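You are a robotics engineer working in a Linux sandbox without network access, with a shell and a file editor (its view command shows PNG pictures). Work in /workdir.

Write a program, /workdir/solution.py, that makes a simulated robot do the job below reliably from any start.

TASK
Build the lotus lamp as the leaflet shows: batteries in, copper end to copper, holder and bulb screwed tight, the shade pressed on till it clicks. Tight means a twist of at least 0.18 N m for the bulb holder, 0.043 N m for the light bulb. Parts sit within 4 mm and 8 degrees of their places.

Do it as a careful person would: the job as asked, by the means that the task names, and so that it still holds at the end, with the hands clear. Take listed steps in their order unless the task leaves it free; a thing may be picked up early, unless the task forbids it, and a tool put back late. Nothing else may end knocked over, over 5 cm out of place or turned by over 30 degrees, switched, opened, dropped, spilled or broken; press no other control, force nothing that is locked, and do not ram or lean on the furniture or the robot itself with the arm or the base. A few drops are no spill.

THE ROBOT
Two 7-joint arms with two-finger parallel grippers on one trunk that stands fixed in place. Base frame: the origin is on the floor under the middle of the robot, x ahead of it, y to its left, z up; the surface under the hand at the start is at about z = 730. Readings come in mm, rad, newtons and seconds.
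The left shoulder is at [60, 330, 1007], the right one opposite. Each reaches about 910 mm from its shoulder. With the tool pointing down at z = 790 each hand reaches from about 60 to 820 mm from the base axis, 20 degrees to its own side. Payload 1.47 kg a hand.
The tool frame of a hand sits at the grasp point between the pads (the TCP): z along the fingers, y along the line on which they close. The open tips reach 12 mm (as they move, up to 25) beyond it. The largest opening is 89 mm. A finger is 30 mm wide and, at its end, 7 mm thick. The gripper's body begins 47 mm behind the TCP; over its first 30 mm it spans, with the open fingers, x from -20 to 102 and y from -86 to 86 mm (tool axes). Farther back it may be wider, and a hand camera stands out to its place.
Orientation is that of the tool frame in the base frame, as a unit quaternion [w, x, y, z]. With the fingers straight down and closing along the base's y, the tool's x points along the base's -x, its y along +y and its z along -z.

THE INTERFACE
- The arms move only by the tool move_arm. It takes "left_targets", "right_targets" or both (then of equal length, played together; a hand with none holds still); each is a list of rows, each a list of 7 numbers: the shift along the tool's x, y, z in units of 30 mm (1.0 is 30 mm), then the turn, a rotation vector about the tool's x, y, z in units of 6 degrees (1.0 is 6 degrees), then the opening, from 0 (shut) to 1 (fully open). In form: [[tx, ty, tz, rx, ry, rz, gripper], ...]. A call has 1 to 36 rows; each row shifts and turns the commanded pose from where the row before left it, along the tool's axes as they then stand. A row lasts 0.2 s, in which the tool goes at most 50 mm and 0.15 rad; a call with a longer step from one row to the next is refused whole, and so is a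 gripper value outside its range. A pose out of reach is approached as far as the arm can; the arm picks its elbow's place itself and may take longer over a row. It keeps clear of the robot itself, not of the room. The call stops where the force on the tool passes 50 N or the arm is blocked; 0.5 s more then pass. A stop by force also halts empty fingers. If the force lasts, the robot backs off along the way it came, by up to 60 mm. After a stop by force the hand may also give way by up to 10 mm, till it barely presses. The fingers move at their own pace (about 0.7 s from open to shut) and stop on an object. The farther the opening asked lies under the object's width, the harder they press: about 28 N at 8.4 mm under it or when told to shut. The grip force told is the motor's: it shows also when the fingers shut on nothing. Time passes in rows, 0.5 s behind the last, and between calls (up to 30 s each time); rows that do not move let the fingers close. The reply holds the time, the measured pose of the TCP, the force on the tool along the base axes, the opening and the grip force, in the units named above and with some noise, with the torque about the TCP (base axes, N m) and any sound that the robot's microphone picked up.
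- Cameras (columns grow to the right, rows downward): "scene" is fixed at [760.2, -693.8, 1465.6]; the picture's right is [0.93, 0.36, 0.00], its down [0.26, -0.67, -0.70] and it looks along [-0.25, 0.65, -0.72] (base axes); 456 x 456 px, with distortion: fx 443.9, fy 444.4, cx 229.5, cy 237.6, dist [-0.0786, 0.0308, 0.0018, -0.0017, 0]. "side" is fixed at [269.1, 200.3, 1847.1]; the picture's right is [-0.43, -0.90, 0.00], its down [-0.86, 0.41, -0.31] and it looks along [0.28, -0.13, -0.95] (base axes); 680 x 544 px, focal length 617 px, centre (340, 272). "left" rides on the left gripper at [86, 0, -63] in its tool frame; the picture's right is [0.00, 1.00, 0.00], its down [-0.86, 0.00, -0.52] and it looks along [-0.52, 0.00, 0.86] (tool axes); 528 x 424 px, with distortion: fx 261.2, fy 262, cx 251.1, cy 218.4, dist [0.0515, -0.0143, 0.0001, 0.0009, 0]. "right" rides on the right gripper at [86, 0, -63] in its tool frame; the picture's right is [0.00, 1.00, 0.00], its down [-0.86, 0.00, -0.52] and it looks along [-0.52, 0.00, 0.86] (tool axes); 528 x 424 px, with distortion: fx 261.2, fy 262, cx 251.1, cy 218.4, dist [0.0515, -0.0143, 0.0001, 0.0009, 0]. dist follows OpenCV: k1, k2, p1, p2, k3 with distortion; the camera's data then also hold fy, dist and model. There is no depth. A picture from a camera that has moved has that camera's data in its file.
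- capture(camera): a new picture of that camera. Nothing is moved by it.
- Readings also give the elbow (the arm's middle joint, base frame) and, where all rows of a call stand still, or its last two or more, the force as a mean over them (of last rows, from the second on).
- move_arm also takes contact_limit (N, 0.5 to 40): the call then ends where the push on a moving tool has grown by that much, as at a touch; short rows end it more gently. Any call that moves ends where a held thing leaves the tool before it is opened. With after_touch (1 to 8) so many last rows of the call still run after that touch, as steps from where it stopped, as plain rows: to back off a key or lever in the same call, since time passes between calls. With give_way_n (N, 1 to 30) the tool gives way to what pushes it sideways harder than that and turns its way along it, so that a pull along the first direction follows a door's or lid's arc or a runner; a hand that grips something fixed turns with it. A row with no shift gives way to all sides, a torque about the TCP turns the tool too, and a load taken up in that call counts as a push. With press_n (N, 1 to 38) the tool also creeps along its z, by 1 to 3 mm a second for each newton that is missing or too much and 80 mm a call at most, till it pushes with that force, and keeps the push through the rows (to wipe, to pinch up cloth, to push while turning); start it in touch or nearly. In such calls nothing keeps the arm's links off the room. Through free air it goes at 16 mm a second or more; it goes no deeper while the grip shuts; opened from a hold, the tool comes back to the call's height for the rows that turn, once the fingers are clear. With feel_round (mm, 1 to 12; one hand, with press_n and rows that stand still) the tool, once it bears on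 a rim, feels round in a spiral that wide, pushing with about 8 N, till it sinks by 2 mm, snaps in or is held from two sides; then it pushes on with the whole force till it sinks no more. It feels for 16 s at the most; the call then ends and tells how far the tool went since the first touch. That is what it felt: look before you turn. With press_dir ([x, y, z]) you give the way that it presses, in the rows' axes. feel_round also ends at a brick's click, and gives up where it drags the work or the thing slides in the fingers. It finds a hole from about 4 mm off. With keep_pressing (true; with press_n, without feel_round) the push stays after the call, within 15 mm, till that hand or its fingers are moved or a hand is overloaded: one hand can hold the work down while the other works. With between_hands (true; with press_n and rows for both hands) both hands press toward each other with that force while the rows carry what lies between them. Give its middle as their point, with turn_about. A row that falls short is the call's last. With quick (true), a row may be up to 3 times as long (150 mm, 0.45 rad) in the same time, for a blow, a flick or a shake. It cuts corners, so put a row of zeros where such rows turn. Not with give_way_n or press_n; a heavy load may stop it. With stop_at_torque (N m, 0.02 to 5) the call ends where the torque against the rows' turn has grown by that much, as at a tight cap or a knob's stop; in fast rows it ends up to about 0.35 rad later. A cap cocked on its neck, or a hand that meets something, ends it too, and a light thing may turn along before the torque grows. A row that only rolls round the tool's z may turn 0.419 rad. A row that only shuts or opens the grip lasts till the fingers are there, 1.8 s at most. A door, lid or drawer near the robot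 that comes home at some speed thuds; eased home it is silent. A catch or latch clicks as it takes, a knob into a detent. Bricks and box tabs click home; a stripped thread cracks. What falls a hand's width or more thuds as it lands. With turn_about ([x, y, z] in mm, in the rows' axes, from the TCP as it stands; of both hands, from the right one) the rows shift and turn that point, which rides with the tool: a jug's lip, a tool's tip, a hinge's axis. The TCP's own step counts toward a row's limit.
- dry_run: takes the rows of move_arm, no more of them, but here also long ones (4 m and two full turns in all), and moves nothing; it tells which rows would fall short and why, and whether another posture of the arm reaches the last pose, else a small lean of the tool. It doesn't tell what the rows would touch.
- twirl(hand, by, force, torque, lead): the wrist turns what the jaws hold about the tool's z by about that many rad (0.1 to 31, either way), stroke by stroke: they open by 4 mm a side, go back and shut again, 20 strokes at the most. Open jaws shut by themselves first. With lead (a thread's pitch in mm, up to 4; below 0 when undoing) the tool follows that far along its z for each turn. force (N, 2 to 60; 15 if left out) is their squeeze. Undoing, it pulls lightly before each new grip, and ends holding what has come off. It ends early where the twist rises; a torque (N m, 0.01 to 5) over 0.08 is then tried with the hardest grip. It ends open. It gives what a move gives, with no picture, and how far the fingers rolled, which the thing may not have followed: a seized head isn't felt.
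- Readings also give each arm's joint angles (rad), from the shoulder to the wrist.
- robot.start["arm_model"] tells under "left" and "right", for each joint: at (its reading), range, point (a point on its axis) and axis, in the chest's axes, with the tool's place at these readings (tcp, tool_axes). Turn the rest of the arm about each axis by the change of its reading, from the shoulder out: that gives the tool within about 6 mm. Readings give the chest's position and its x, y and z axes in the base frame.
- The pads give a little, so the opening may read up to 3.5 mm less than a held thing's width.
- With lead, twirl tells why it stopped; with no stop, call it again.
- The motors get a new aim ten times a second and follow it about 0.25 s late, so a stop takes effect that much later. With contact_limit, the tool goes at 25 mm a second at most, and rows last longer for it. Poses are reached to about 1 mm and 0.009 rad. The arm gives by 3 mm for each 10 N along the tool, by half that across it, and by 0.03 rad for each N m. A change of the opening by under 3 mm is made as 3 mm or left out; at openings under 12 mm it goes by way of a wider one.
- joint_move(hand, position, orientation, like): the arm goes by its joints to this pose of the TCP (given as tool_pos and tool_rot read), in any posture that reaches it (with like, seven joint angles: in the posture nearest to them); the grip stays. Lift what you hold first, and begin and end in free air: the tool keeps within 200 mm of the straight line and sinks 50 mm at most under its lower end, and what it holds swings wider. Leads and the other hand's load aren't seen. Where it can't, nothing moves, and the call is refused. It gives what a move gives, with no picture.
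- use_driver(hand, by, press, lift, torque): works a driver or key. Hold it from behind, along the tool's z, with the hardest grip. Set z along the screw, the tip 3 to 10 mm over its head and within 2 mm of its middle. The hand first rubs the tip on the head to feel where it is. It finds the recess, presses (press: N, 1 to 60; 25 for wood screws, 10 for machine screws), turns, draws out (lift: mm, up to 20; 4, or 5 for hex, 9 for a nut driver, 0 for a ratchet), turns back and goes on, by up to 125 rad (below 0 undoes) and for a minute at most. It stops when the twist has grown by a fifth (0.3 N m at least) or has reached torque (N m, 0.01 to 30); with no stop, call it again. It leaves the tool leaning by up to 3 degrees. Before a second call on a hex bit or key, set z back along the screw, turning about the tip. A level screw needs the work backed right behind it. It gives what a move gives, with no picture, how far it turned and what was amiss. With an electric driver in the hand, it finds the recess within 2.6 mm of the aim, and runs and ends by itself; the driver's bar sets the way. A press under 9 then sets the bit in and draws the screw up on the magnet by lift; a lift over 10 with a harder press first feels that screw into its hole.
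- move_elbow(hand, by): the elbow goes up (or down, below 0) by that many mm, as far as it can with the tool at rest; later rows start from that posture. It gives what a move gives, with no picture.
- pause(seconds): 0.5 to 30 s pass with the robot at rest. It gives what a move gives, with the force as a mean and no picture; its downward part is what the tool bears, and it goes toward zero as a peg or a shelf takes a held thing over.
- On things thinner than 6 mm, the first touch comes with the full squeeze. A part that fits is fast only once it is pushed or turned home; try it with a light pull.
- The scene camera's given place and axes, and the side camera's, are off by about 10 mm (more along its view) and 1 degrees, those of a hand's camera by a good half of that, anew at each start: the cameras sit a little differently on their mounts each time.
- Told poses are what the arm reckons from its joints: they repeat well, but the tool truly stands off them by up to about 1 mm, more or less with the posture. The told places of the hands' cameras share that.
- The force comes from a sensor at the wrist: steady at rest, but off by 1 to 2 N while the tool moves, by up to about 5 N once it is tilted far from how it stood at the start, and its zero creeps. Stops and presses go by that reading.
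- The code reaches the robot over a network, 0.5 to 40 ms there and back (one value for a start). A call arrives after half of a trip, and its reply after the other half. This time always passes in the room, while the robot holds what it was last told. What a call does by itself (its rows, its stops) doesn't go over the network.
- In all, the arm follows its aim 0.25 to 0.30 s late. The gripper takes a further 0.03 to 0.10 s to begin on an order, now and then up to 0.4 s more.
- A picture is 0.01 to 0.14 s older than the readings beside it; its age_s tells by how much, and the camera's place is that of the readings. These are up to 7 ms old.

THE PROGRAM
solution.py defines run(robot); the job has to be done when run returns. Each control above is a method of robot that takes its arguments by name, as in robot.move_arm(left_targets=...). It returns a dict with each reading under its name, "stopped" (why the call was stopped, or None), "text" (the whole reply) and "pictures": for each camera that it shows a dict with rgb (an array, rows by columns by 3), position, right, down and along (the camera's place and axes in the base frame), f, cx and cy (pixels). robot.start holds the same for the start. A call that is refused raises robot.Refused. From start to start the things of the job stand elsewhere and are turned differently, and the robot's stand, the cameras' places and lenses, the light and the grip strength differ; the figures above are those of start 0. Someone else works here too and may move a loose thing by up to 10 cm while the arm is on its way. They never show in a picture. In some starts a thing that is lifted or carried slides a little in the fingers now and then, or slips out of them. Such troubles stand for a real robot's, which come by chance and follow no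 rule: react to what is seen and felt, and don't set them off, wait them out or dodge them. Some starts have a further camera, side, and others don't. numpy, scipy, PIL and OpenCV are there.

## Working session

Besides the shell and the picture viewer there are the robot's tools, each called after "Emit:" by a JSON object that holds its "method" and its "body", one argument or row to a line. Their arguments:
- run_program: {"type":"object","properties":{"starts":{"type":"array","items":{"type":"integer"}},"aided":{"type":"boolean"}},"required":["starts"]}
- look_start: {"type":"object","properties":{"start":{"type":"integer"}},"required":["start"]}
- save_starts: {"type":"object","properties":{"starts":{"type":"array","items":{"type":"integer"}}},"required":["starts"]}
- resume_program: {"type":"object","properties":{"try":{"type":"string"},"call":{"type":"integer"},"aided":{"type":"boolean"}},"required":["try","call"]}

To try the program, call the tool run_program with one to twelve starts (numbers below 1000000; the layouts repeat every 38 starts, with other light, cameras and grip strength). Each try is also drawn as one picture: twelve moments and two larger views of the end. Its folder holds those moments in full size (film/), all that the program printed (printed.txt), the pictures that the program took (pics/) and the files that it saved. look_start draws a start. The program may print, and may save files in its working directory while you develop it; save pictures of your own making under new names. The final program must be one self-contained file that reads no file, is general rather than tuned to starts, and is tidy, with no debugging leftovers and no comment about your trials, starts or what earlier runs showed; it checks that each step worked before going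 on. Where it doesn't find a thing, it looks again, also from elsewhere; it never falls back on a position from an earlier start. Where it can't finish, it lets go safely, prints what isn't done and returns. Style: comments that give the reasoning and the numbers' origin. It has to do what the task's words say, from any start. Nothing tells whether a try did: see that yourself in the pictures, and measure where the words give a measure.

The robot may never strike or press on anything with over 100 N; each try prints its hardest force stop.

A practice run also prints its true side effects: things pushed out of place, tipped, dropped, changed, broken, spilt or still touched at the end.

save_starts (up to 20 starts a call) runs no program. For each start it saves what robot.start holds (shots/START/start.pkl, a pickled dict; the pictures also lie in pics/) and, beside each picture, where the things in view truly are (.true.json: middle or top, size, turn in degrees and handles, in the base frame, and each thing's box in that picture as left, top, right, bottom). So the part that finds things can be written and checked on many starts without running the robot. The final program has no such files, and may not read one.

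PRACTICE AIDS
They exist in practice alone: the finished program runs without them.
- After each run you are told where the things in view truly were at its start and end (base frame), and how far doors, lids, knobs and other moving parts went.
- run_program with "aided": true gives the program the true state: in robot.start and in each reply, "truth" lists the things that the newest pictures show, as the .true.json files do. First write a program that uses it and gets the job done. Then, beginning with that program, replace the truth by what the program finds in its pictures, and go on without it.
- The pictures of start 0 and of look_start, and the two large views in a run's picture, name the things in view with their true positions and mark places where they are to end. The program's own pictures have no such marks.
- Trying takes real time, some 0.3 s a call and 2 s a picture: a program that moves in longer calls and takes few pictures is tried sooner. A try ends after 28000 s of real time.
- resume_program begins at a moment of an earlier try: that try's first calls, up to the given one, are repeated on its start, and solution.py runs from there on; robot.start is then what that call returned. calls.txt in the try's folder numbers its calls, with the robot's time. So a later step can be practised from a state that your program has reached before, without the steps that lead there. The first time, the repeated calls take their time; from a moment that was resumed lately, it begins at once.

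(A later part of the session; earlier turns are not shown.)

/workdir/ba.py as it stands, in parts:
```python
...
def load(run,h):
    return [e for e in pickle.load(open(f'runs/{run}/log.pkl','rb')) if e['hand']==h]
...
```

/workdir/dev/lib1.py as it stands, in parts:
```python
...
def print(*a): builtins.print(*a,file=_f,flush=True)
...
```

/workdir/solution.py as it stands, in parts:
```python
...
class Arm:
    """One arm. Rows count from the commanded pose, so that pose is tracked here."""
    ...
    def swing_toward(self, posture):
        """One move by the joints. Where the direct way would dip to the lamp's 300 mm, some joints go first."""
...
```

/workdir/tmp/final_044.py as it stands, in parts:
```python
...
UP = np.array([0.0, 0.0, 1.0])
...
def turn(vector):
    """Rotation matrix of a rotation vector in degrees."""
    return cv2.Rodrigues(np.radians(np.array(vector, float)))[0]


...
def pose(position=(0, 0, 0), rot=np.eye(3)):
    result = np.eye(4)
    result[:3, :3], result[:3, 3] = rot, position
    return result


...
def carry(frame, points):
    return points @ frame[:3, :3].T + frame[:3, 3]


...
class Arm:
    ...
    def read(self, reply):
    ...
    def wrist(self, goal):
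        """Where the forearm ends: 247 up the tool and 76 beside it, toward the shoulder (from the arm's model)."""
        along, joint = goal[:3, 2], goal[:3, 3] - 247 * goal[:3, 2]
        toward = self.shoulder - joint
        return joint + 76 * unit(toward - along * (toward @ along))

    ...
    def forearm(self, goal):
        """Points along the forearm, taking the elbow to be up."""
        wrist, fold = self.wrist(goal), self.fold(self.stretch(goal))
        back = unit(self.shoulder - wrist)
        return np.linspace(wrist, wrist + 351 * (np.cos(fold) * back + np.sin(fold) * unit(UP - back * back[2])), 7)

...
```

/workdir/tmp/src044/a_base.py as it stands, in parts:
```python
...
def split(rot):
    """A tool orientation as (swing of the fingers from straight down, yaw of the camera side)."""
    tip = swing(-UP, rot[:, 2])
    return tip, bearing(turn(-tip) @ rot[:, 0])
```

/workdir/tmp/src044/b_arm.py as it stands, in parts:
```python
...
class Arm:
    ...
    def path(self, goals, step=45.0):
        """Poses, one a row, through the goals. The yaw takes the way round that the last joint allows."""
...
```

View /workdir/v.png

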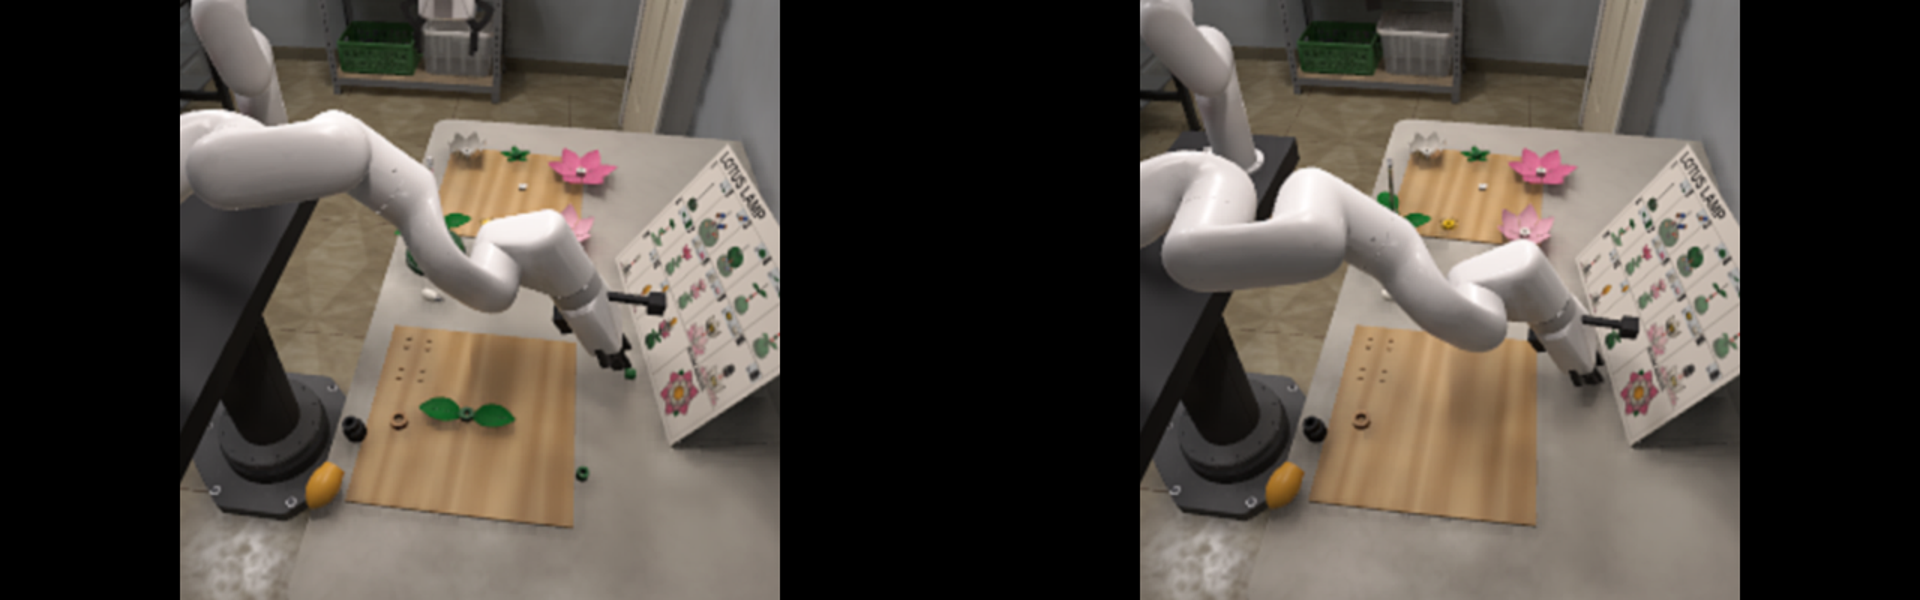

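```bash
cd /workdir && grep -h -i "blocked" runs/0[34]*/log.txt 2>/dev/null | cut -c1-220 | head -20; ls runs/044_start239/pics | wc -l; cat runs/044_start239/pics/994_right.json; python - <<'E'
import json,glob,os
import numpy as np
np.set_printoptions(precision=2,suppress=True)
calls={int(l.split()[0]):l.split()[1:] for l in open('/workdir/runs/044_start239/calls.txt') if l[0].isdigit()}
for f in sorted(glob.glob('/workdir/runs/044_start239/pics/*_right.json'),key=lambda f:int(os.path.basename(f).split('_')[0])):
    j=json.load(open(f)); n=int(os.path.basename(f).split('_')[0])
    if j['position'][2]<960 and j['position'][0]>700: print(n,calls.get(n),np.array(j['position']),np.array(j['along']))
E
```

```text
802
{"position": [699.8, -365.7, 1153.5], "right": [-0.4735, -0.8808, 0.0004], "down": [-0.8808, 0.4735, 0.0008], "along": [-0.001, 0.0, -1.0], "f": 261.2, "cx": 251.1, "cy": 218.4, "fy": 262.0, "dist": [0.0515, -0.0143, 0.0001, 0.0009, 0], "model": "radial", "age_s": 0.039}184 ['285.4', 's', 'capture'] [ 725.  -317.6  926.6] [-0.32 -0.38 -0.87]
188 ['292.0', 's', 'dry_run'] [ 707.7 -477.7  926.5] [-0.23  0.43 -0.87]
191 ['295.9', 's', 'dry_run'] [ 715.5 -255.7  819.1] [-0.16 -0.93 -0.33]
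220 ['338.5', 's', 'capture'] [ 714.3 -287.6  894.7] [-0.35  0.35 -0.87]
224 ['344.2', 's', 'joint_move'] [ 703.5 -359.7  794.4] [-0.17  0.93 -0.32]
290 ['440.4', 's', 'move_arm'] [ 834.9 -162.4  890.9] [-0.22 -0.44 -0.87]
293 ['443.4', 's', 'joint_move'] [ 852.7 -304.3  891.2] [-0.32  0.37 -0.87]
296 ['448.6', 's', 'move_arm'] [ 843.8 -295.   886.2] [-0.07  0.3  -0.95]
363 ['551.8', 's', 'capture'] [ 803.3 -125.   890.3] [ 0.14 -0.4  -0.9 ]
366 ['557.4', 's', 'move_arm'] [ 828.4 -263.1  891.4] [-0.01  0.43 -0.9 ]
369 ['559.6', 's', 'capture'] [ 861.3 -187.4  896.4] [ 0.01 -0.02 -1.  ]
483 ['734.0', 's', 'move_arm'] [ 740.2 -129.5  921.6] [-0.21 -0.45 -0.87]
486 ['737.8', 's', 'move_arm'] [ 769.1 -297.7  921.9] [-0.34  0.36 -0.87]
489 ['744.5', 's', 'dry_run'] [ 725.8 -357.3  793.6] [ 0.01  0.95 -0.33]
545 ['835.5', 's', 'capture'] [ 826.  -262.5  889.6] [-0.01  0.43 -0.9 ]
548 ['841.2', 's', 'move_arm'] [ 802.7 -124.5  891.7] [ 0.14 -0.4  -0.9 ]
552 ['844.1', 's', 'capture'] [ 858.4 -197.2  897.4] [ 0.02  0.04 -1.  ]
622 ['950.0', 's', 'move_arm'] [ 800.3 -309.8  888.9] [-0.31 -0.39 -0.87]
625 ['953.4', 's', 'dry_run'] [ 789.9 -451.8  890. ] [-0.25  0.43 -0.87]
628 ['959.8', 's', 'move_arm'] [ 735.  -430.2  886.4] [ 0.28  0.39 -0.88]
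688 ['1050.0', 's', 'move_arm'] [ 802.6 -126.   890. ] [ 0.14 -0.4  -0.9 ]
691 ['1051.1', 's', 'dry_run'] [ 827.5 -263.8  890.6] [-0.01  0.43 -0.9 ]
694 ['1055.8', 's', 'dry_run'] [ 859.7 -188.1  896.1] [ 0.01 -0.01 -1.  ]
770 ['1153.7', 's', 'move_arm'] [ 800.8 -309.9  888.4] [-0.31 -0.39 -0.87]
774 ['1159.1', 's', 'move_arm'] [ 791.9 -451.6  889.4] [-0.25  0.42 -0.87]
777 ['1163.1', 's', 'dry_run'] [ 848.6 -379.3  879.1] [-0.37 -0.   -0.93]
842 ['1265.1', 's', 'capture'] [ 801.8 -126.5  889. ] [ 0.14 -0.4  -0.91]
845 ['1270.4', 's', 'capture'] [ 826.4 -264.1  890. ] [-0.    0.43 -0.9 ]
848 ['1274.0', 's', 'capture'] [ 861.5 -204.1  896.9] [ 0.02  0.08 -1.  ]
926 ['1394.8', 's', 'capture'] [ 801.  -125.6  889.2] [ 0.14 -0.4  -0.9 ]
929 ['1398.2', 's', 'capture'] [ 825.5 -264.7  890. ] [-0.    0.43 -0.9 ]
932 ['1403.0', 's', 'capture'] [ 862.1 -196.2  898. ] [ 0.02  0.04 -1.  ]
1009 ['1522.7', 's', 'capture'] [ 800.1 -124.6  890.4] [ 0.14 -0.41 -0.9 ]
1012 ['1527.1', 's', 'capture'] [ 826.4 -262.4  890.5] [-0.01  0.43 -0.9 ]
1015 ['1531.4', 's', 'move_arm'] [ 861.3 -205.6  897.4] [ 0.02  0.1  -1.  ]
1090 ['1654.7', 's', 'dry_run'] [ 800.8 -124.3  890. ] [ 0.14 -0.4  -0.9 ]
1093 ['1660.8', 's', 'dry_run'] [ 826.2 -261.4  890.3] [-0.01  0.43 -0.91]
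1096 ['1664.6', 's', 'move_arm'] [ 862.9 -205.7  896.4] [ 0.01  0.1  -1.  ]
1175 ['1788.7', 's', 'move_arm'] [ 801.4 -123.1  894.1] [ 0.15 -0.41 -0.9 ]
1178 ['1791.6', 's', 'move_arm'] [ 827.2 -260.7  892.2] [-0.01  0.43 -0.9 ]
1181 ['1795.3', 's', 'move_arm'] [ 859.8 -209.3  898.1] [ 0.04  0.12 -0.99]
1257 ['1916.4', 's', 'capture'] [ 802.1 -124.9  889. ] [ 0.14 -0.4  -0.9 ]
1260 ['1920.7', 's', 'move_arm'] [ 826.7 -263.   889.4] [-0.01  0.43 -0.9 ]
1263 ['1924.9', 's', 'dry_run'] [ 862.  -198.9  898. ] [ 0.03  0.06 -1.  ]
1340 ['2049.0', 's', 'move_arm'] [ 799.  -122.7  892.1] [ 0.14 -0.4  -0.9 ]
1343 ['2052.3', 's', 'move_arm'] [ 824.8 -259.7  892.6] [-0.01  0.43 -0.9 ]
1346 ['2056.4', 's', 'dry_run'] [ 860.5 -199.4  897.3] [ 0.02  0.07 -1.  ]
1422 None [ 800.7 -123.3  888.1] [ 0.14 -0.4  -0.9 ]
1425 None [ 825.9 -261.1  889.5] [-0.01  0.43 -0.9 ]
1428 None [ 860.1 -199.6  897.5] [ 0.02  0.08 -1.  ]
```

```bash
cd /workdir && python - <<'E'
import json,glob,os
import numpy as np
np.set_printoptions(precision=2,suppress=True)
for run in ('044_start228',):
    L=[l.split() for l in open(f'/workdir/runs/{run}/calls.txt') if l[0].isdigit()]
    print(' '.join(f"{l[0]}:{l[1]}{l[3][0]}" for l in L[150:300]))
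    caps=[l for l in L if l[3]=='capture']
    fs=sorted(glob.glob(f'/workdir/runs/{run}/pics/*.json'),key=lambda f:int(os.path.basename(f).split('_')[0]))
    print(len(caps),len(fs))
    fs=[f for f in fs if not os.path.basename(f).startswith('000')]
    for c,f in list(zip(caps,fs))[30:62]:
        j=json.load(open(f)); print(c[:2],os.path.basename(f),np.array(j['position']),np.array(j['along']))
E
```

```text
151:223.7c 152:224.5d 153:227.9m 154:227.9c 155:228.4d 156:230.6m 157:230.6c 158:232.6d 159:236.8m 160:236.8c 161:237.7m 162:239.5m 163:240.8m 164:242.0m 165:243.1m 166:243.8d 167:247.5m 168:247.5d 169:249.0m 170:249.0c 171:249.1c 172:250.3m 173:252.4m 174:253.9m 175:268.4m 176:273.6m 177:273.6c 178:275.4m 179:277.7m 180:277.8c 181:277.8c 182:277.8c 183:278.9d 184:284.4m 185:284.4c 186:285.0d 187:287.1m 188:287.1c 189:288.8d 190:292.2m 191:292.2c 192:293.2m 193:294.7m 194:296.1m 195:297.2m 196:298.4m 197:299.2d 198:303.1m 199:303.1d 200:305.2m 201:305.2c 202:305.2c 203:306.6m 204:308.0m 205:314.7m 206:315.8m 207:317.0m 208:319.3m 209:320.0d 210:325.0m 211:326.1m 212:327.8m 213:329.1m 214:330.1m 215:332.6j 216:333.9m 217:335.9m 218:337.9j 219:340.3m 220:340.3c 221:342.8m 222:342.9c 223:345.8m 224:345.8c 225:348.4m 226:348.4c 227:350.5m 228:350.5c 229:352.4m 230:352.5c 231:354.8m 232:354.8c 233:357.6m 234:357.6c 235:358.6m 236:360.4j 237:362.9m 238:362.9c 239:365.5m 240:365.5c 241:368.5m 242:368.5c 243:371.4m 244:371.4c 245:373.5m 246:373.6c 247:375.5m 248:375.5c 249:377.9m 250:377.9c 251:380.6m 252:380.6c 253:381.6m 254:383.3j 255:389.8d 256:392.9m 257:393.2d 258:396.2m 259:396.2c 260:396.4d 261:398.5m 262:398.5c 263:398.7c 264:399.5d 265:402.9m 266:402.9c 267:403.4d 268:405.7m 269:405.7c 270:407.6d 271:410.9m 272:410.9c 273:411.9m 274:413.6m 275:415.0m 276:416.1m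 277:417.3m 278:418.2d 279:424.2m 280:424.2d 281:425.5m 282:425.5c 283:425.6c 284:426.8m 285:428.1m 286:435.3m 287:435.3c 288:437.5m 289:439.9m 290:439.9c 291:439.9c 292:440.0c 293:440.8d 294:445.5m 295:445.5c 296:446.0d 297:448.9m 298:448.9c 299:450.3d 300:453.0m
243 247
['110', '166.2'] 132_left.json [ 467.5 -162.8  893.1] [-0.5   0.01 -0.87]
['113', '168.9'] 136_left.json [ 349.5 -241.9  893.8] [ 0.19  0.46 -0.87]
['116', '173.2'] 139_left.json [ 398.5 -196.   905.2] [ 0.07  0.1  -0.99]
['124', '184.1'] 148_left.json [ 500.5  -18.8 1104.3] [-0.27  0.24 -0.93]
['128', '187.9'] 153_left.json [508.8  29.3 896.2] [-0.26  0.25 -0.93]
['139', '207.2'] 165_left.json [506.9 -70.4 942.1] [-0.31  0.61 -0.73]
['142', '211.0'] 169_left.json [604.8  77.8 941.9] [-0.68  0.04 -0.73]
['147', '221.2'] 174_right.json [ 547.4   25.2 1120.8] [-0.49  0.07 -0.87]
['150', '223.6'] 178_right.json [ 380.7  181.  1120.7] [ 0.11 -0.47 -0.87]
['151', '223.7'] 179_left.json [ 438.3  394.8 1088.4] [-0.   -0.78 -0.63]
['154', '227.9'] 182_right.json [ 649.8 -278.2  927.2] [-0.3  -0.39 -0.87]
['157', '230.6'] 185_right.json [ 642.2 -438.5  927.6] [-0.26  0.42 -0.87]
['160', '236.8'] 189_right.json [ 689.8 -233.9  819.9] [-0.48 -0.81 -0.33]
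['170', '249.0'] 199_left.json [ 438.2  394.9 1088.5] [-0.   -0.78 -0.63]
['171', '249.1'] 200_right.json [ 363.4  161.3 1020.1] [ 0.63 -0.71 -0.32]
['177', '273.6'] 208_left.json [ 438.2  394.6 1088.6] [-0.   -0.78 -0.63]
['180', '277.8'] 211_left.json [ 438.3  394.7 1088.5] [-0.   -0.78 -0.63]
['181', '277.8'] 212_right.json [366.2 162.9 986.3] [ 0.61 -0.72 -0.33]
['182', '277.8'] 213_left.json [ 438.3  394.7 1088.5] [-0.   -0.78 -0.63]
['185', '284.4'] 217_right.json [643.6  76.6 869.8] [-0.35 -0.59 -0.73]
['188', '287.1'] 220_right.json [706.5 -32.3 872.4] [-0.68  0.   -0.73]
['191', '292.2'] 223_right.json [581.1  64.2 868.6] [ 0.16 -0.49 -0.86]
['201', '305.2'] 234_left.json [ 438.3  394.8 1088.5] [-0.   -0.78 -0.63]
['202', '305.2'] 235_right.json [ 470.6   -1.9 1068.2] [-0.32  0.79 -0.52]
['220', '340.3'] 255_left.json [ 540.5  514.7 1137.9] [-0.26  0.11 -0.96]
['222', '342.9'] 257_left.json [ 540.9  326.3 1139.4] [-0.24 -0.14 -0.96]
['224', '345.8'] 259_left.json [ 600.7  285.8 1162.9] [ 0.35 -0.09 -0.93]
['226', '348.4'] 261_left.json [ 530.7  115.3 1149.3] [-0.1  -0.04 -0.99]
['228', '350.5'] 263_left.json [ 721.1  124.8 1157.2] [ 0.12 -0.01 -0.99]
['230', '352.5'] 265_left.json [ 720.2  324.4 1154.3] [-0.  0. -1.]
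['232', '354.8'] 267_left.json [ 680.5  344.8 1118. ] [-0.52 -0.01 -0.86]
['234', '357.6'] 270_left.json [ 701.   535.9 1153.5] [-0.01 -0.01 -1.  ]
```

```bash
cd /workdir && grep -l -i "blocked" runs/*/log.txt runs/*/printed.txt 2>/dev/null | head; grep -h -i "blocked" runs/0[0-3]*/log.txt runs/0[0-3]*/printed.txt 2>/dev/null | cut -c1-250 | head; cat > /tmp/probe.py <<'E'
def run(robot):
    np.set_printoptions(precision=2, suppress=True, linewidth=200)
    print(robot.start['text'][:1500])
    arm = Arm(robot, 'right')
    for cam in ('scene', 'left', 'side'):
        try: robot.capture(camera=cam)
        except Exception as e: print(e)
    print(arm.pose, arm.joints, arm.elbow)
E
cat src/[a-z]_*.py | grep -v '# DBG$' > solution.py; cat /tmp/probe.py >> solution.py
```

```text
runs/044_start228/printed.txt
runs/044_start239/printed.txt
```

Emit:
{"method": "resume_program", "body": {
  "try": "044_start228",
  "call": 206
}}

```text
start 228: the program ran to its end; ended at 316 s after 3 calls; force stops 0; side effects: lotus sleeve2 is still touched; lotus sleeve1 is still touched; picture: runs/045_start228/film.png
truly, at the start (base frame, mm): lamp foot middle [555.0, 79.0, 844.0], turned 114.0 degrees; battery middle [384.0, -119.0, 743.0], turned -78.0 degrees; battery middle [397.0, -182.0, 743.0], turned -78.0 degrees; foot cover middle [619.0, -357.0, 756.0], turned 93.0 degrees; stem sleeve middle [601.0, -263.0, 744.0], turned 143.0 degrees; leaf pair middle [657.0, -90.0, 743.0], turned 23.0 degrees; stem sleeve middle [452.0, -219.0, 744.0], turned -13.0 degrees; leaf pair middle [667.0, -179.0, 743.0], turned -168.0 degrees; stem sleeve middle [606.0, -17.0, 738.0], turned -177.0 degrees; calyx middle [466.0, 348.0, 743.0], turned 173.0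 degrees; large petal tier middle [658.0, 482.0, 752.0], turned -62.0 degrees; spacer middle [508.0, 541.0, 740.0], turned 50.0 degrees; medium petal tier middle [593.0, 257.0, 757.0], turned 151.0 degrees; spacer middle [377.0, 260.0, 740.0], turned -16.0 degrees; small petal tier middle [368.0, 474.0, 758.0], turned -39.0 degrees; stamen crown middle [460.0, 267.0, 741.0], turned -97.0 degrees
truly, at the end (base frame, mm): lamp foot middle [439.0, 77.0, 844.0], turned 152.0 degrees; foot cover middle [440.0, 77.0, 764.0], turned 154.0 degrees; stem sleeve middle [601.0, -263.0, 744.0], turned 143.0 degrees; leaf pair middle [657.0, -90.0, 743.0], turned 23.0 degrees; leaf pair middle [667.0, -179.0, 743.0], turned -168.0 degrees; stem sleeve middle [439.0, 78.0, 815.0], turned 145.0 degrees; calyx middle [466.0, 348.0, 743.0], turned 173.0 degrees; large petal tier middle [658.0, 482.0, 752.0], turned -62.0 degrees; spacer middle [508.0, 541.0, 740.0], turned 50.0 degrees; medium petal tier middle [593.0, 257.0, 757.0], turned 151.0 degrees; spacer middle [377.0, 260.0, 740.0], turned -16.0 degrees; small petal tier middle [368.0, 474.0, 758.0], turned -39.0 degrees; stamen crown middle [460.0, 267.0, 741.0], turned -97.0 degrees; bulb holder middle [538.0, -83.0, 752.0], turned -174.0 degrees; light bulb middle [459.0, -306.0, 747.0], turned 83.0 degrees; bud shade middle [341.0, -369.0, 752.0], turned -125.0 degrees
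clock: 315.8
left_tool_pos: [438.3, 291.7, 1059.7]
left_tool_rot: [0.122, 0.696, 0.697, -0.124]
left_wrist_force: [-0.2, -0.1, -0.2]
left_wrist_torque: [0.0, -0.02, 0.0]
left_finger_gap: 88.3
left_finger_force: 0.1
left_joint angles: [0.459, -0.379, -0.475, 2.145, 0.187, 1.339, 1.543]
left_elbow: [13.0, 380.2, 1297.0]
right_tool_pos: [447.7, 57.5, 814.9]
right_tool_rot: [-0.582, 0.382, 0.595, 0.402]
right_wrist_force: [-0.8, -1.7, -0.2]
right_wrist_torque: [0.0, 0.05, 0.24]
right_finger_gap: 17.2
right_finger_force: 27.5
right_joint angles: [-0.763, 1.806, 1.271, 1.934, -0.124, 0.749, -1.881]
right_elbow: [298.0, -488.0, 924.0]
right joints allow a turn about the tool's z of: [5.76, -1.396]
the right forearm leant on something, up to 57 N
chest position: [-0.2, 0.1, 1007.1]
chest axes: [[1.0, 0.0, 0.0002], [0.0, 1.0, 0.0], [-0.0002, 0.0, 1.0]]
hardest press of base, trunk or arm so far: 57 N
stops so far: 1
stopped in row 3 (right hand): the arm was blocked (forearm on something outside); the commanded pose is now the measured one
[[ -0.03   0.92  -0.39 447.7 ]
 [ -0.01   0.39   0.92  57.5 ]
 [  1.     0.03   0.   814.9 ]
 [  0.     0.     0.     1.  ]] [ -43.72  103.48   72.82  110.81   -7.1    42.91 -107.77] [ 298. -488.  924.]
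```

```bash
cd /workdir && grep -h -o -E "hardest press[^|]*|the [a-z]* [a-z ]* leant[^|]*" runs/*/log.txt | sort | uniq -c | sort -rn | head -20; grep -l -E "leant|hardest press" runs/*/log.txt | head -20; ls runs/045_start228 runs/045_start228/pics
```

```text
runs/045_start228:
calls.txt
film
film.png
pics
printed.txt
solution.py

runs/045_start228/pics:
241_scene.json
241_scene.png
242_left.json
242_left.png
243_side.json
243_side.png
```

View /workdir/runs/045_start228/film.png

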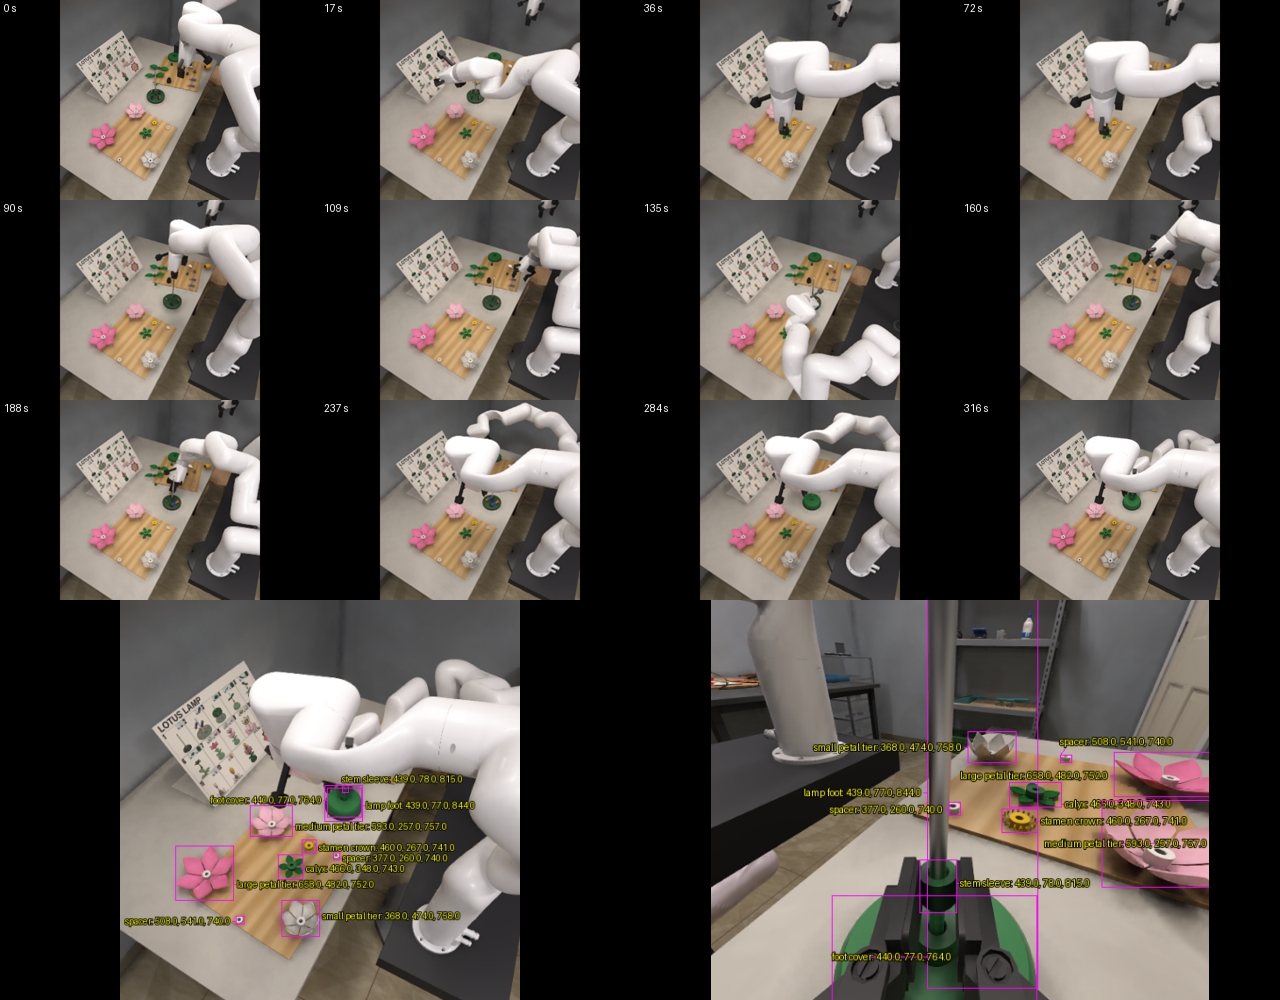

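```bash
cd /workdir && grep -h -o -E "stops so far[^|]*" runs/*/log.txt | sort | uniq -c | sort -rn | head; grep -h HEARD runs/040_start220/log.txt | cut -c1-300 | head -5; cat > t60.py <<'E'
import sys,pickle,glob,numpy as np
sys.path.insert(0,'/workdir')
exec(open('/workdir/tmp/final_044.py').read())
np.set_printoptions(precision=1,suppress=True,linewidth=200)
s=pickle.load(open('/workdir/shots/0/start.pkl','rb'))
class R: start=s
arm=Arm(R,'right')
def chain(arm,joints):
    model, frame = s["arm_model"][arm.side], pose(arm.shoulder * UP)
    out=[]
    for angle, point, axis in zip(joints - np.degrees(model["at"]), model["point"], model["axis"]):
        out.append((carry(frame,np.array(point)),frame[:3,:3]@np.array(axis)))
        frame = frame @ pose(point, turn(angle * np.array(axis))) @ pose(-np.array(point))
    return out, frame @ pose(model["tcp"], np.transpose(model["tool_axes"]))
if __name__=='__main__':
    c,t=chain(arm,np.degrees([-0.763, 1.806, 1.271, 1.934, -0.124, 0.749, -1.881]))
    for p,a in c: print(p,np.round(a,2).tolist())
    print(t, arm.wrist(t)); print(arm.forearm(t))
E
python t60.py; pip list 2>/dev/null | grep -i -E "mujoco|trimesh|pybullet|matplotlib"
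```

```text
     34 stops so far: 1, the hardest at 50 N 
     19 stops so far: 1, the hardest at 50 N']
      6 stops so far: 2, the hardest at 50 N 
      4 stops so far: 2, the hardest at 65 N 
      1 stops so far: 2, the hardest at 65 N [-3.9 -4.6 30.1] [ 475.7   47.3 1049.5]
      1 stops so far: 2, the hardest at 50 N [-5.3 -2.1 20.7] [ 443.4   75.2 1047.3]
      1 stops so far: 1, the hardest at 65 N 
      1 stops so far: 1, the hardest at 50 N', 'stopped in row 3 (right hand): the force on the tool passed its limit at 50 N (the readings are from after the stop); the commanded pose is now the me']
      1 stops so far: 1, the hardest at 50 N', "stopped in row 4 (right hand): the force on the tool changed by as much as was asked; the commanded pose now lies on the row's line, as far along as t"]
      1 stops so far: 1, the hardest at 50 N [-4.2 -4.4 30.9] [ 461.2   40.8 1049.6]
    HEARD stops so far: 1, the hardest at 65 N | stopped (right hand): the force on the tool passed its limit at 65 N (the readings are from after the stop); the commanded pose is now the measured one [-1.7  1.   5.8] [398.6 138.4 939.6]
    HEARD stops so far: 2, the hardest at 65 N | stopped (right hand): the force on the tool passed its limit at 58 N (the readings are from after the stop); the commanded pose is now the measured one [-3.1  4.8  5.1] [440.   96.4 952.6]
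    HEARD heard: snap | stops so far: 2, the hardest at 65 N [-3.9 -4.6 30.1] [ 475.7   47.3 1049.5]
    HEARD stops so far: 2, the hardest at 65 N | stopped in row 3 (right hand): the held thing left the tool; the commanded pose is now the measured one [-0.9 -0.2  1.7] [ 474.8   45.2 1051.5]
[  60. -330. 1007.] [0.0, 0.0, 1.0]
[  60. -330. 1007.] [0.69, 0.72, 0.0]
[ 266.  -526.9  938.7] [0.7, -0.67, -0.23]
[ 298.  -488.1  923.7] [0.37, 0.06, 0.93]
[ 475.7 -198.4  835.2] [0.32, 0.93, -0.19]
[ 475.7 -198.4  835.2] [0.25, 0.1, 0.96]
[505.6 -80.7 814.5] [-0.39, 0.92, 0.0]
[[ -0.    0.9  -0.4 447.7]
 [ -0.    0.4   0.9  57.5]
 [  1.    0.    0.  814.8]
 [  0.    0.    0.    1. ]] [ 477.6 -197.8  841.3]
[[ 477.6 -197.8  841.3]
 [ 449.9 -206.6  892. ]
 [ 422.2 -215.4  942.8]
 [ 394.5 -224.1  993.6]
 [ 366.8 -232.9 1044.3]
 [ 339.1 -241.7 1095.1]
 [ 311.4 -250.4 1145.9]]
```

```bash
cd /workdir && python - <<'E'
import json,glob,os
import numpy as np
np.set_printoptions(precision=2,suppress=True)
for run in ('044_start239',):
    L=[l.split() for l in open(f'/workdir/runs/{run}/calls.txt') if l[0].isdigit()]
    caps=[l for l in L if l[3]=='capture']
    fs=sorted(glob.glob(f'/workdir/runs/{run}/pics/*.json'),key=lambda f:int(os.path.basename(f).split('_')[0]))
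    fs=[f for f in fs if not os.path.basename(f).startswith('000')]
    print(len(caps),len(fs))
    for c,f in list(zip(caps,fs)):
        n=int(os.path.basename(f).split('_')[0])
        if n in (191,224,296,369,489,552,628,694,848): print(n,' '.join(f"{l[0]}:{l[1]}{l[3][0]}" for l in L[int(c[0])-1:int(c[0])+9]))
E
```

```text
397 397
191 163:257.6c 164:258.6m 165:260.3m 166:261.7m 167:262.9m 168:264.1m 169:264.8d 170:268.0m 171:268.0d 172:269.4m
224 193:299.9c 194:300.9m 195:302.6m 196:304.0m 197:305.2m 198:306.3m 199:307.9d 200:310.6m 201:311.7m 202:313.1m
296 260:399.1c 261:400.2m 262:402.3m 263:403.7m 264:404.5m 265:405.9m 266:407.0m 267:408.2m 268:409.3d 269:410.3m
369 329:498.1c 330:499.2m 331:501.3m 332:502.7m 333:503.5m 334:504.8m 335:506.0m 336:507.2m 337:508.3d 338:513.3m
489 443:672.6c 444:673.8m 445:675.4m 446:676.8m 447:677.9m 448:679.1m 449:681.0d 450:688.8m 451:691.3m 452:691.3d
552 481:731.3c 482:732.5m 483:734.0m 484:735.4m 485:736.6m 486:737.8m 487:739.3d 488:744.4m 489:744.5d 490:745.3m
628 555:849.2c 556:850.4m 557:852.0m 558:853.4m 559:854.8m 560:855.8m 561:858.1j 562:859.5m 563:862.3m 564:864.0j
694 619:945.6c 620:946.8m 621:948.4m 622:950.0m 623:951.1m 624:952.3m 625:953.4d 626:958.4m 627:958.4d 628:959.8m
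848 769:1152.7c 770:1153.7m 771:1155.6m 772:1157.0m 773:1157.8m 774:1159.1m 775:1160.3m 776:1161.5m 777:1163.1d 778:1168.0m
```

Emit:
{"method": "resume_program", "body": {
  "try": "044_start239",
  "call": 331
}}

```text
start 239: the program ran to its end; ended at 501 s after 3 calls; force stops 0; side effects: none; picture: runs/046_start239/film.png
truly, at the start (base frame, mm): lamp foot middle [573.0, -28.0, 844.0], turned 87.0 degrees; battery middle [490.0, -169.0, 743.0], turned -90.0 degrees; battery middle [490.0, -234.0, 743.0], turned -90.0 degrees; foot cover middle [690.0, -395.0, 756.0], turned -90.0 degrees; stem sleeve middle [602.0, -375.0, 744.0], turned 130.0 degrees; leaf pair middle [725.0, -220.0, 743.0], turned -90.0 degrees; stem sleeve middle [679.0, -221.0, 744.0], turned -135.0 degrees; leaf pair middle [592.0, -302.0, 743.0], turned 178.0 degrees; stem sleeve middle [772.0, -379.0, 738.0], turned -146.0 degrees; calyx middle [621.0, 436.0, 743.0], turned 29.0 degrees; large petal tier middle [773.0, 375.0, 752.0], turned -178.0 degrees; spacer middle [641.0, 306.0, 740.0], turned 130.0 degrees; medium petal tier middle [737.0, 148.0, 757.0], turned 22.0 degrees; spacer middle [432.0, 166.0, 734.0], turned -109.0 degrees; small petal tier middle [500.0, 422.0, 758.0], turned -109.0 degrees; stamen crown middle [579.0, 164.0, 741.0], turned -25.0 degrees
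truly, at the end (base frame, mm): lamp foot middle [484.0, 63.0, 844.0], turned 145.0 degrees; foot cover middle [484.0, 63.0, 764.0], turned -32.0 degrees; stem sleeve middle [602.0, -375.0, 744.0], turned 130.0 degrees; leaf pair middle [727.0, -219.0, 743.0], turned -91.0 degrees; stem sleeve middle [851.0, -190.0, 738.0], turned 88.0 degrees; leaf pair middle [592.0, -302.0, 743.0], turned 178.0 degrees; stem sleeve middle [772.0, -379.0, 738.0], turned -146.0 degrees; calyx middle [621.0, 436.0, 743.0], turned 29.0 degrees; large petal tier middle [773.0, 375.0, 752.0], turned -178.0 degrees; spacer middle [641.0, 306.0, 740.0], turned 130.0 degrees; medium petal tier middle [737.0, 148.0, 757.0], turned 22.0 degrees; spacer middle [432.0, 166.0, 734.0], turned -109.0 degrees; small petal tier middle [500.0, 422.0, 758.0], turned -109.0 degrees; stamen crown middle [579.0, 164.0, 741.0], turned -25.0 degrees; bulb holder middle [427.0, -350.0, 750.0], turned -95.0 degrees; light bulb middle [498.0, -57.0, 741.0], turned 65.0 degrees
clock: 501.3
left_tool_pos: [484.2, 278.0, 1058.7]
left_tool_rot: [0.122, 0.696, 0.697, -0.125]
left_wrist_force: [-0.8, -0.7, 0.5]
left_wrist_torque: [0.11, -0.11, 0.03]
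left_finger_gap: 88.8
left_finger_force: 0.0
left_joint angles: [-0.38, -0.187, 0.288, 1.997, 0.408, 1.381, 1.382]
left_elbow: [60.9, 314.1, 1304.1]
right_tool_pos: [843.9, -188.4, 759.9]
right_tool_rot: [0.016, 0.961, -0.022, 0.274]
right_wrist_force: [0.1, -0.1, -0.5]
right_wrist_torque: [0.04, -0.02, 0.01]
right_finger_gap: 26.8
right_finger_force: 0.0
right_joint angles: [0.068, 1.159, 0.209, 1.054, -0.681, 0.466, 0.688]
right_elbow: [348.0, -299.1, 1077.1]
right joints allow a turn about the tool's z of: [3.142, -3.84]
chest position: [0.1, 0.1, 1007.0]
chest axes: [[1.0, 0.0, 0.0], [0.0, 1.0, 0.0], [0.0, 0.0, 1.0]]
stopped in row 6 (right hand): the force on the tool changed by as much as was asked; the commanded pose now lies on the row's line, as far along as the tool got
[[   0.85   -0.05    0.53  843.9 ]
 [  -0.03   -1.     -0.04 -188.4 ]
 [   0.53    0.02   -0.85  759.9 ]
 [   0.      0.      0.      1.  ]] [  3.9   66.41  11.97  60.39 -39.02  26.7   39.42] [ 348.  -299.1 1077.1]
```

```bash
cd /workdir && python - <<'E'
L=[l.split() for l in open('/workdir/runs/044_start239/calls.txt') if l[0].isdigit()]
print(' '.join(f"{l[0]}:{l[1]}{l[3][0]}" for l in L[335:365]))
print(' '.join(f"{l[0]}:{l[1]}{l[3][0]}" for l in L[775:805]))
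E
tail -12 solution.py
```

```text
336:507.2m 337:508.3d 338:513.3m 339:513.3d 340:515.5m 341:515.5c 342:515.6c 343:516.9m 344:518.3m 345:519.6m 346:521.1m 347:522.1m 348:523.3m 349:524.6m 350:525.5d 351:532.2m 352:533.5m 353:535.9m 354:537.3m 355:538.2m 356:540.6j 357:542.0m 358:543.9m 359:546.8j 360:549.2m 361:549.2c 362:551.8m 363:551.8c 364:554.8m 365:554.8c
776:1161.5m 777:1163.1d 778:1168.0m 779:1168.1d 780:1169.5m 781:1169.5c 782:1169.5c 783:1170.9m 784:1172.2m 785:1173.9m 786:1175.1m 787:1176.5m 788:1177.6d 789:1183.6m 790:1184.8m 791:1186.3m 792:1187.7m 793:1188.7m 794:1191.0j 795:1192.4m 796:1194.5m 797:1196.5j 798:1198.9m 799:1198.9c 800:1201.7m 801:1201.7c 802:1204.7m 803:1204.8c 804:1207.3m 805:1207.4c
        job.clear_hands()
    except failing as trouble:
        print(f"At the end: {trouble}.")
    print("Not done: " + ", ".join(step[0] for step in steps) + "." if steps else "The lamp is built.")
def run(robot):
    np.set_printoptions(precision=2, suppress=True, linewidth=200)
    print(robot.start['text'][:1500])
    arm = Arm(robot, 'right')
    for cam in ('scene', 'left', 'side'):
        try: robot.capture(camera=cam)
        except Exception as e: print(e)
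    print(arm.pose, arm.joints, arm.elbow)
```

Emit:
{"method": "resume_program", "body": {
  "try": "044_start239",
  "call": 346
}}

```text
start 239: the program ran to its end; ended at 521 s after 3 calls; force stops 0; side effects: lotus sleeve1 is still touched; picture: runs/047_start239/film.png
truly, at the start (base frame, mm): lamp foot middle [573.0, -28.0, 844.0], turned 87.0 degrees; battery middle [490.0, -169.0, 743.0], turned -90.0 degrees; battery middle [490.0, -234.0, 743.0], turned -90.0 degrees; foot cover middle [690.0, -395.0, 756.0], turned -90.0 degrees; stem sleeve middle [602.0, -375.0, 744.0], turned 130.0 degrees; leaf pair middle [725.0, -220.0, 743.0], turned -90.0 degrees; stem sleeve middle [679.0, -221.0, 744.0], turned -135.0 degrees; leaf pair middle [592.0, -302.0, 743.0], turned 178.0 degrees; stem sleeve middle [772.0, -379.0, 738.0], turned -146.0 degrees; calyx middle [621.0, 436.0, 743.0], turned 29.0 degrees; large petal tier middle [773.0, 375.0, 752.0], turned -178.0 degrees; spacer middle [641.0, 306.0, 740.0], turned 130.0 degrees; medium petal tier middle [737.0, 148.0, 757.0], turned 22.0 degrees; spacer middle [432.0, 166.0, 734.0], turned -109.0 degrees; small petal tier middle [500.0, 422.0, 758.0], turned -109.0 degrees; stamen crown middle [579.0, 164.0, 741.0], turned -25.0 degrees
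truly, at the end (base frame, mm): lamp foot middle [484.0, 63.0, 844.0], turned 145.0 degrees; foot cover middle [484.0, 62.0, 764.0], turned -32.0 degrees; stem sleeve middle [603.0, -374.0, 744.0], turned 130.0 degrees; leaf pair middle [728.0, -218.0, 743.0], turned -91.0 degrees; stem sleeve middle [483.0, 63.0, 944.0], turned 79.0 degrees; leaf pair middle [593.0, -301.0, 743.0], turned 178.0 degrees; stem sleeve middle [772.0, -379.0, 738.0], turned -146.0 degrees; calyx middle [621.0, 436.0, 743.0], turned 29.0 degrees; large petal tier middle [773.0, 375.0, 752.0], turned -178.0 degrees; spacer middle [641.0, 306.0, 740.0], turned 130.0 degrees; medium petal tier middle [737.0, 148.0, 757.0], turned 22.0 degrees; spacer middle [432.0, 166.0, 734.0], turned -109.0 degrees; small petal tier middle [500.0, 422.0, 758.0], turned -109.0 degrees; stamen crown middle [579.0, 164.0, 741.0], turned -25.0 degrees; bulb holder middle [427.0, -350.0, 750.0], turned -94.0 degrees; light bulb middle [498.0, -57.0, 741.0], turned 65.0 degrees
clock: 521.1
left_tool_pos: [484.0, 278.1, 1058.7]
left_tool_rot: [0.122, 0.696, 0.697, -0.125]
left_wrist_force: [-1.0, -0.4, 0.2]
left_mean force: [-0.86, -0.48, 0.17]
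left_wrist_torque: [0.06, -0.14, 0.05]
left_finger_gap: 88.8
left_finger_force: 0.1
left_joint angles: [-0.38, -0.187, 0.286, 1.997, 0.408, 1.381, 1.382]
left_elbow: [61.1, 314.0, 1304.0]
right_tool_pos: [470.5, 45.0, 937.6]
right_tool_rot: [-0.403, 0.442, 0.227, 0.769]
right_wrist_force: [3.2, -0.3, -0.5]
right_mean force: [3.36, 0.42, 0.84]
right_wrist_torque: [-0.07, 0.03, -0.04]
right_finger_gap: 16.8
right_finger_force: 28.1
right_joint angles: [-0.265, 1.614, 0.935, 2.086, -1.145, -1.403, -0.813]
right_elbow: [351.8, -365.9, 963.0]
right joints allow a turn about the tool's z of: [4.014, -2.269]
the right forearm leant on something, up to 39 N
chest position: [0.0, 0.0, 1007.0]
chest axes: [[1.0, 0.0, 0.0001], [0.0, 1.0, 0.0001], [-0.0001, -0.0001, 1.0]]
hardest press of base, trunk or arm so far: 33 N
stops so far: 1
stopped in row 2 (right hand): the arm was blocked; the commanded pose is now the measured one
[[ -0.28   0.82   0.5  470.5 ]
 [ -0.42  -0.57   0.7   45.  ]
 [  0.86  -0.01   0.51 937.6 ]
 [  0.     0.     0.     1.  ]] [-15.18  92.48  53.57 119.52 -65.6  -80.39 -46.58] [ 351.8 -365.9  963. ]
```

```bash
cd /workdir && python - <<'E'
import re
for r in range(228,240):
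    L=[l.split() for l in open(f'/workdir/runs/044_start{r}/calls.txt') if l[0].isdigit()]
    s=''.join(l[3][0] for l in L)
    print(r,[(m.start()+1,len(m.group()),L[m.start()][1],L[m.end()-1][1]) for m in re.finditer('j{2,}',s)])
E
grep -v "^$" runs/044_start231/calls.txt | grep -i -v -E "move_arm|capture|dry_run|joint_move$|twirl" | head; cat > /tmp/t.py <<'E'
exec(open('/workdir/t60.py').read().split("if __name__")[0])
c,t=chain(arm,np.degrees([-0.265, 1.614, 0.935, 2.086, -1.145, -1.403, -0.813]))
for p,a in c: print(p,np.round(a,2).tolist())
print(arm.wrist(t))
E
python /tmp/t.py
```

```text
228 [(543, 4, '754.6', '761.1'), (824, 2, '1290.7', '1292.5')]
229 [(516, 2, '754.3', '756.8')]
230 [(384, 6, '586.7', '596.9')]
231 [(136, 2, '213.6', '215.6'), (243, 5, '369.5', '376.5'), (512, 20, '699.1', '733.3'), (533, 20, '736.0', '770.1'), (554, 2, '772.8', '775.1')]
232 [(574, 8, '809.4', '820.5')]
233 [(290, 2, '452.5', '455.5'), (691, 2, '1112.0', '1113.9')]
234 [(263, 2, '421.0', '422.4'), (361, 5, '555.7', '564.2'), (443, 5, '656.1', '662.8'), (606, 2, '898.4', '900.2')]
235 [(93, 2, '161.6', '164.4'), (469, 2, '662.1', '663.8'), (701, 6, '1123.5', '1132.3')]
236 [(436, 6, '622.0', '631.9'), (520, 3, '740.7', '745.4'), (613, 4, '886.0', '891.1')]
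237 [(477, 2, '698.6', '701.4')]
238 [(474, 4, '681.4', '686.7')]
239 [(138, 2, '219.3', '221.6'), (466, 7, '709.3', '720.5'), (564, 2, '864.0', '866.5')]
[  60. -330. 1007.] [0.0, 0.0, 1.0]
[  60. -330. 1007.] [0.26, 0.97, 0.0]
[ 342.5 -406.6  994.4] [0.96, -0.26, -0.04]
[ 352.3 -365.5  963.2] [0.19, 0.56, 0.8]
[317.1 -75.6 768.1] [-0.31, 0.81, -0.49]
[317.1 -75.6 768.1] [-0.77, 0.09, 0.63]
[395.7 -60.5 861.6] [0.5, 0.71, 0.5]
[ 305.8 -143.9  874.3]
```

```bash
cd /workdir && cat > /tmp/probe.py <<'E'
def run(robot):
    np.set_printoptions(precision=0, suppress=True, linewidth=200)
    arm = Arm(robot, 'left')
    arm.robot.start.setdefault('arm_model', MODEL)
    print(arm.pose[:3, 3], arm.joints, arm.elbow)
    jm = robot.joint_move
    class R:
        Refused = robot.Refused; start = dict(robot.start, arm_model=MODEL); move_arm = robot.move_arm
        def joint_move(**kw):
            print('  ask', np.degrees(kw['like']), np.array(kw['position']))
            try: r = jm(**kw)
            except robot.Refused as e: print('  refused', e); raise
            print('  got', np.degrees(r['left_joint angles']), [l for l in r['text'].splitlines() if not l.startswith(('left_', 'right_', 'chest', 'clock'))][1:])
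            return r
    arm.robot = R
    posture = np.array([-15 - 7 * arm.sign - 0, -26, 0, 122, 0, 84, 0])
    for k in range(6): arm.swing_toward(posture)
E
python - <<'E'
import pickle
s=pickle.load(open('/workdir/shots/0/start.pkl','rb'))
open('/tmp/probe.py','a').write('MODEL = %r\n'%s['arm_model'])
E
cat src/[a-z]_*.py | grep -v '# DBG$' > solution.py; cat /tmp/probe.py >> solution.py; python -m py_compile solution.py
```

```text
(no output)
```

Emit:
{"method": "resume_program", "body": {
  "try": "044_start231",
  "call": 511
}}

```text
start 231: the program ran to its end; ended at 710 s after 6 calls; force stops 0; side effects: none; picture: runs/048_start231/film.png
truly, at the start (base frame, mm): lamp foot middle [568.0, 64.0, 844.0], turned 83.0 degrees; battery middle [443.0, -132.0, 743.0], turned -89.0 degrees; battery middle [445.0, -197.0, 743.0], turned -89.0 degrees; foot cover middle [638.0, -420.0, 756.0], turned 71.0 degrees; stem sleeve middle [656.0, -322.0, 744.0], turned -68.0 degrees; leaf pair middle [679.0, -177.0, 743.0], turned -89.0 degrees; stem sleeve middle [526.0, -105.0, 744.0], turned 0.0 degrees; leaf pair middle [604.0, -179.0, 743.0], turned -89.0 degrees; stem sleeve middle [410.0, -356.0, 744.0], turned 111.0 degrees; calyx middle [422.0, 299.0, 743.0], turned -2.0 degrees; large petal tier middle [688.0, 464.0, 752.0], turned 66.0 degrees; spacer middle [548.0, 457.0, 740.0], turned 36.0 degrees; medium petal tier middle [733.0, 273.0, 753.0], turned -83.0 degrees; spacer middle [495.0, 208.0, 740.0], turned 149.0 degrees; small petal tier middle [413.0, 442.0, 758.0], turned 143.0 degrees; stamen crown middle [414.0, 214.0, 741.0], turned -162.0 degrees
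truly, at the end (base frame, mm): lamp foot middle [435.0, 37.0, 844.0], turned 137.0 degrees; battery middle [418.0, 54.0, 751.0], turned 137.0 degrees; battery middle [453.0, 19.0, 751.0], turned -43.0 degrees; foot cover middle [435.0, 37.0, 764.0], turned 148.0 degrees; stem sleeve middle [435.0, 37.0, 847.0], turned 23.0 degrees; leaf pair middle [435.0, 37.0, 835.0], turned -73.0 degrees; stem sleeve middle [435.0, 37.0, 792.0], turned 70.0 degrees; leaf pair middle [435.0, 37.0, 807.0], turned 17.0 degrees; stem sleeve middle [435.0, 37.0, 820.0], turned -108.0 degrees; calyx middle [434.0, 34.0, 862.0], turned -116.0 degrees; large petal tier middle [435.0, 37.0, 885.0], turned -42.0 degrees; spacer middle [435.0, 37.0, 915.0], turned -68.0 degrees; medium petal tier middle [436.0, 37.0, 915.0], turned -132.0 degrees; spacer middle [435.0, 37.0, 890.0], turned 73.0 degrees; small petal tier middle [413.0, 442.0, 758.0], turned 143.0 degrees; stamen crown middle [414.0, 214.0, 741.0], turned -162.0 degrees
[ 435.   37. 1090.] [-94.   1. 133.  97.  -0.  83. -54.] [ 101.  301. 1300.]
  ask [-49.   1.  88.  97.   0.  84.  -9.] [ 432.   39. 1085.]
  got [-91.  -0. 129.  97.   1.  84. -10.] []
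  ask [-46.  -0.  84.  97.   0.  84.   0.] [ 434.   41. 1085.]
  got [-90.  -0. 128.  97.   0.  84.   0.] []
  ask [-45.  -0.  83.  97.   0.  84.   0.] [ 435.   41. 1086.]
  got [-90.   0. 128.  97.  -0.  84.   0.] []
  ask [-45.   0.  83.  97.   0.  84.   0.] [ 434.   41. 1086.]
  got [-90.  -0. 127.  97.   0.  84.  -0.] []
  ask [-45.  -0.  82.  97.   0.  84.   0.] [ 436.   41. 1088.]
  got [-90.  -0. 127.  97.  -0.  84.   0.] []
  ask [-45.  -0.  82.  97.   0.  84.   0.] [ 435.   39. 1089.]
  got [-89.   0. 127.  97.  -1.  84.   1.] []
```

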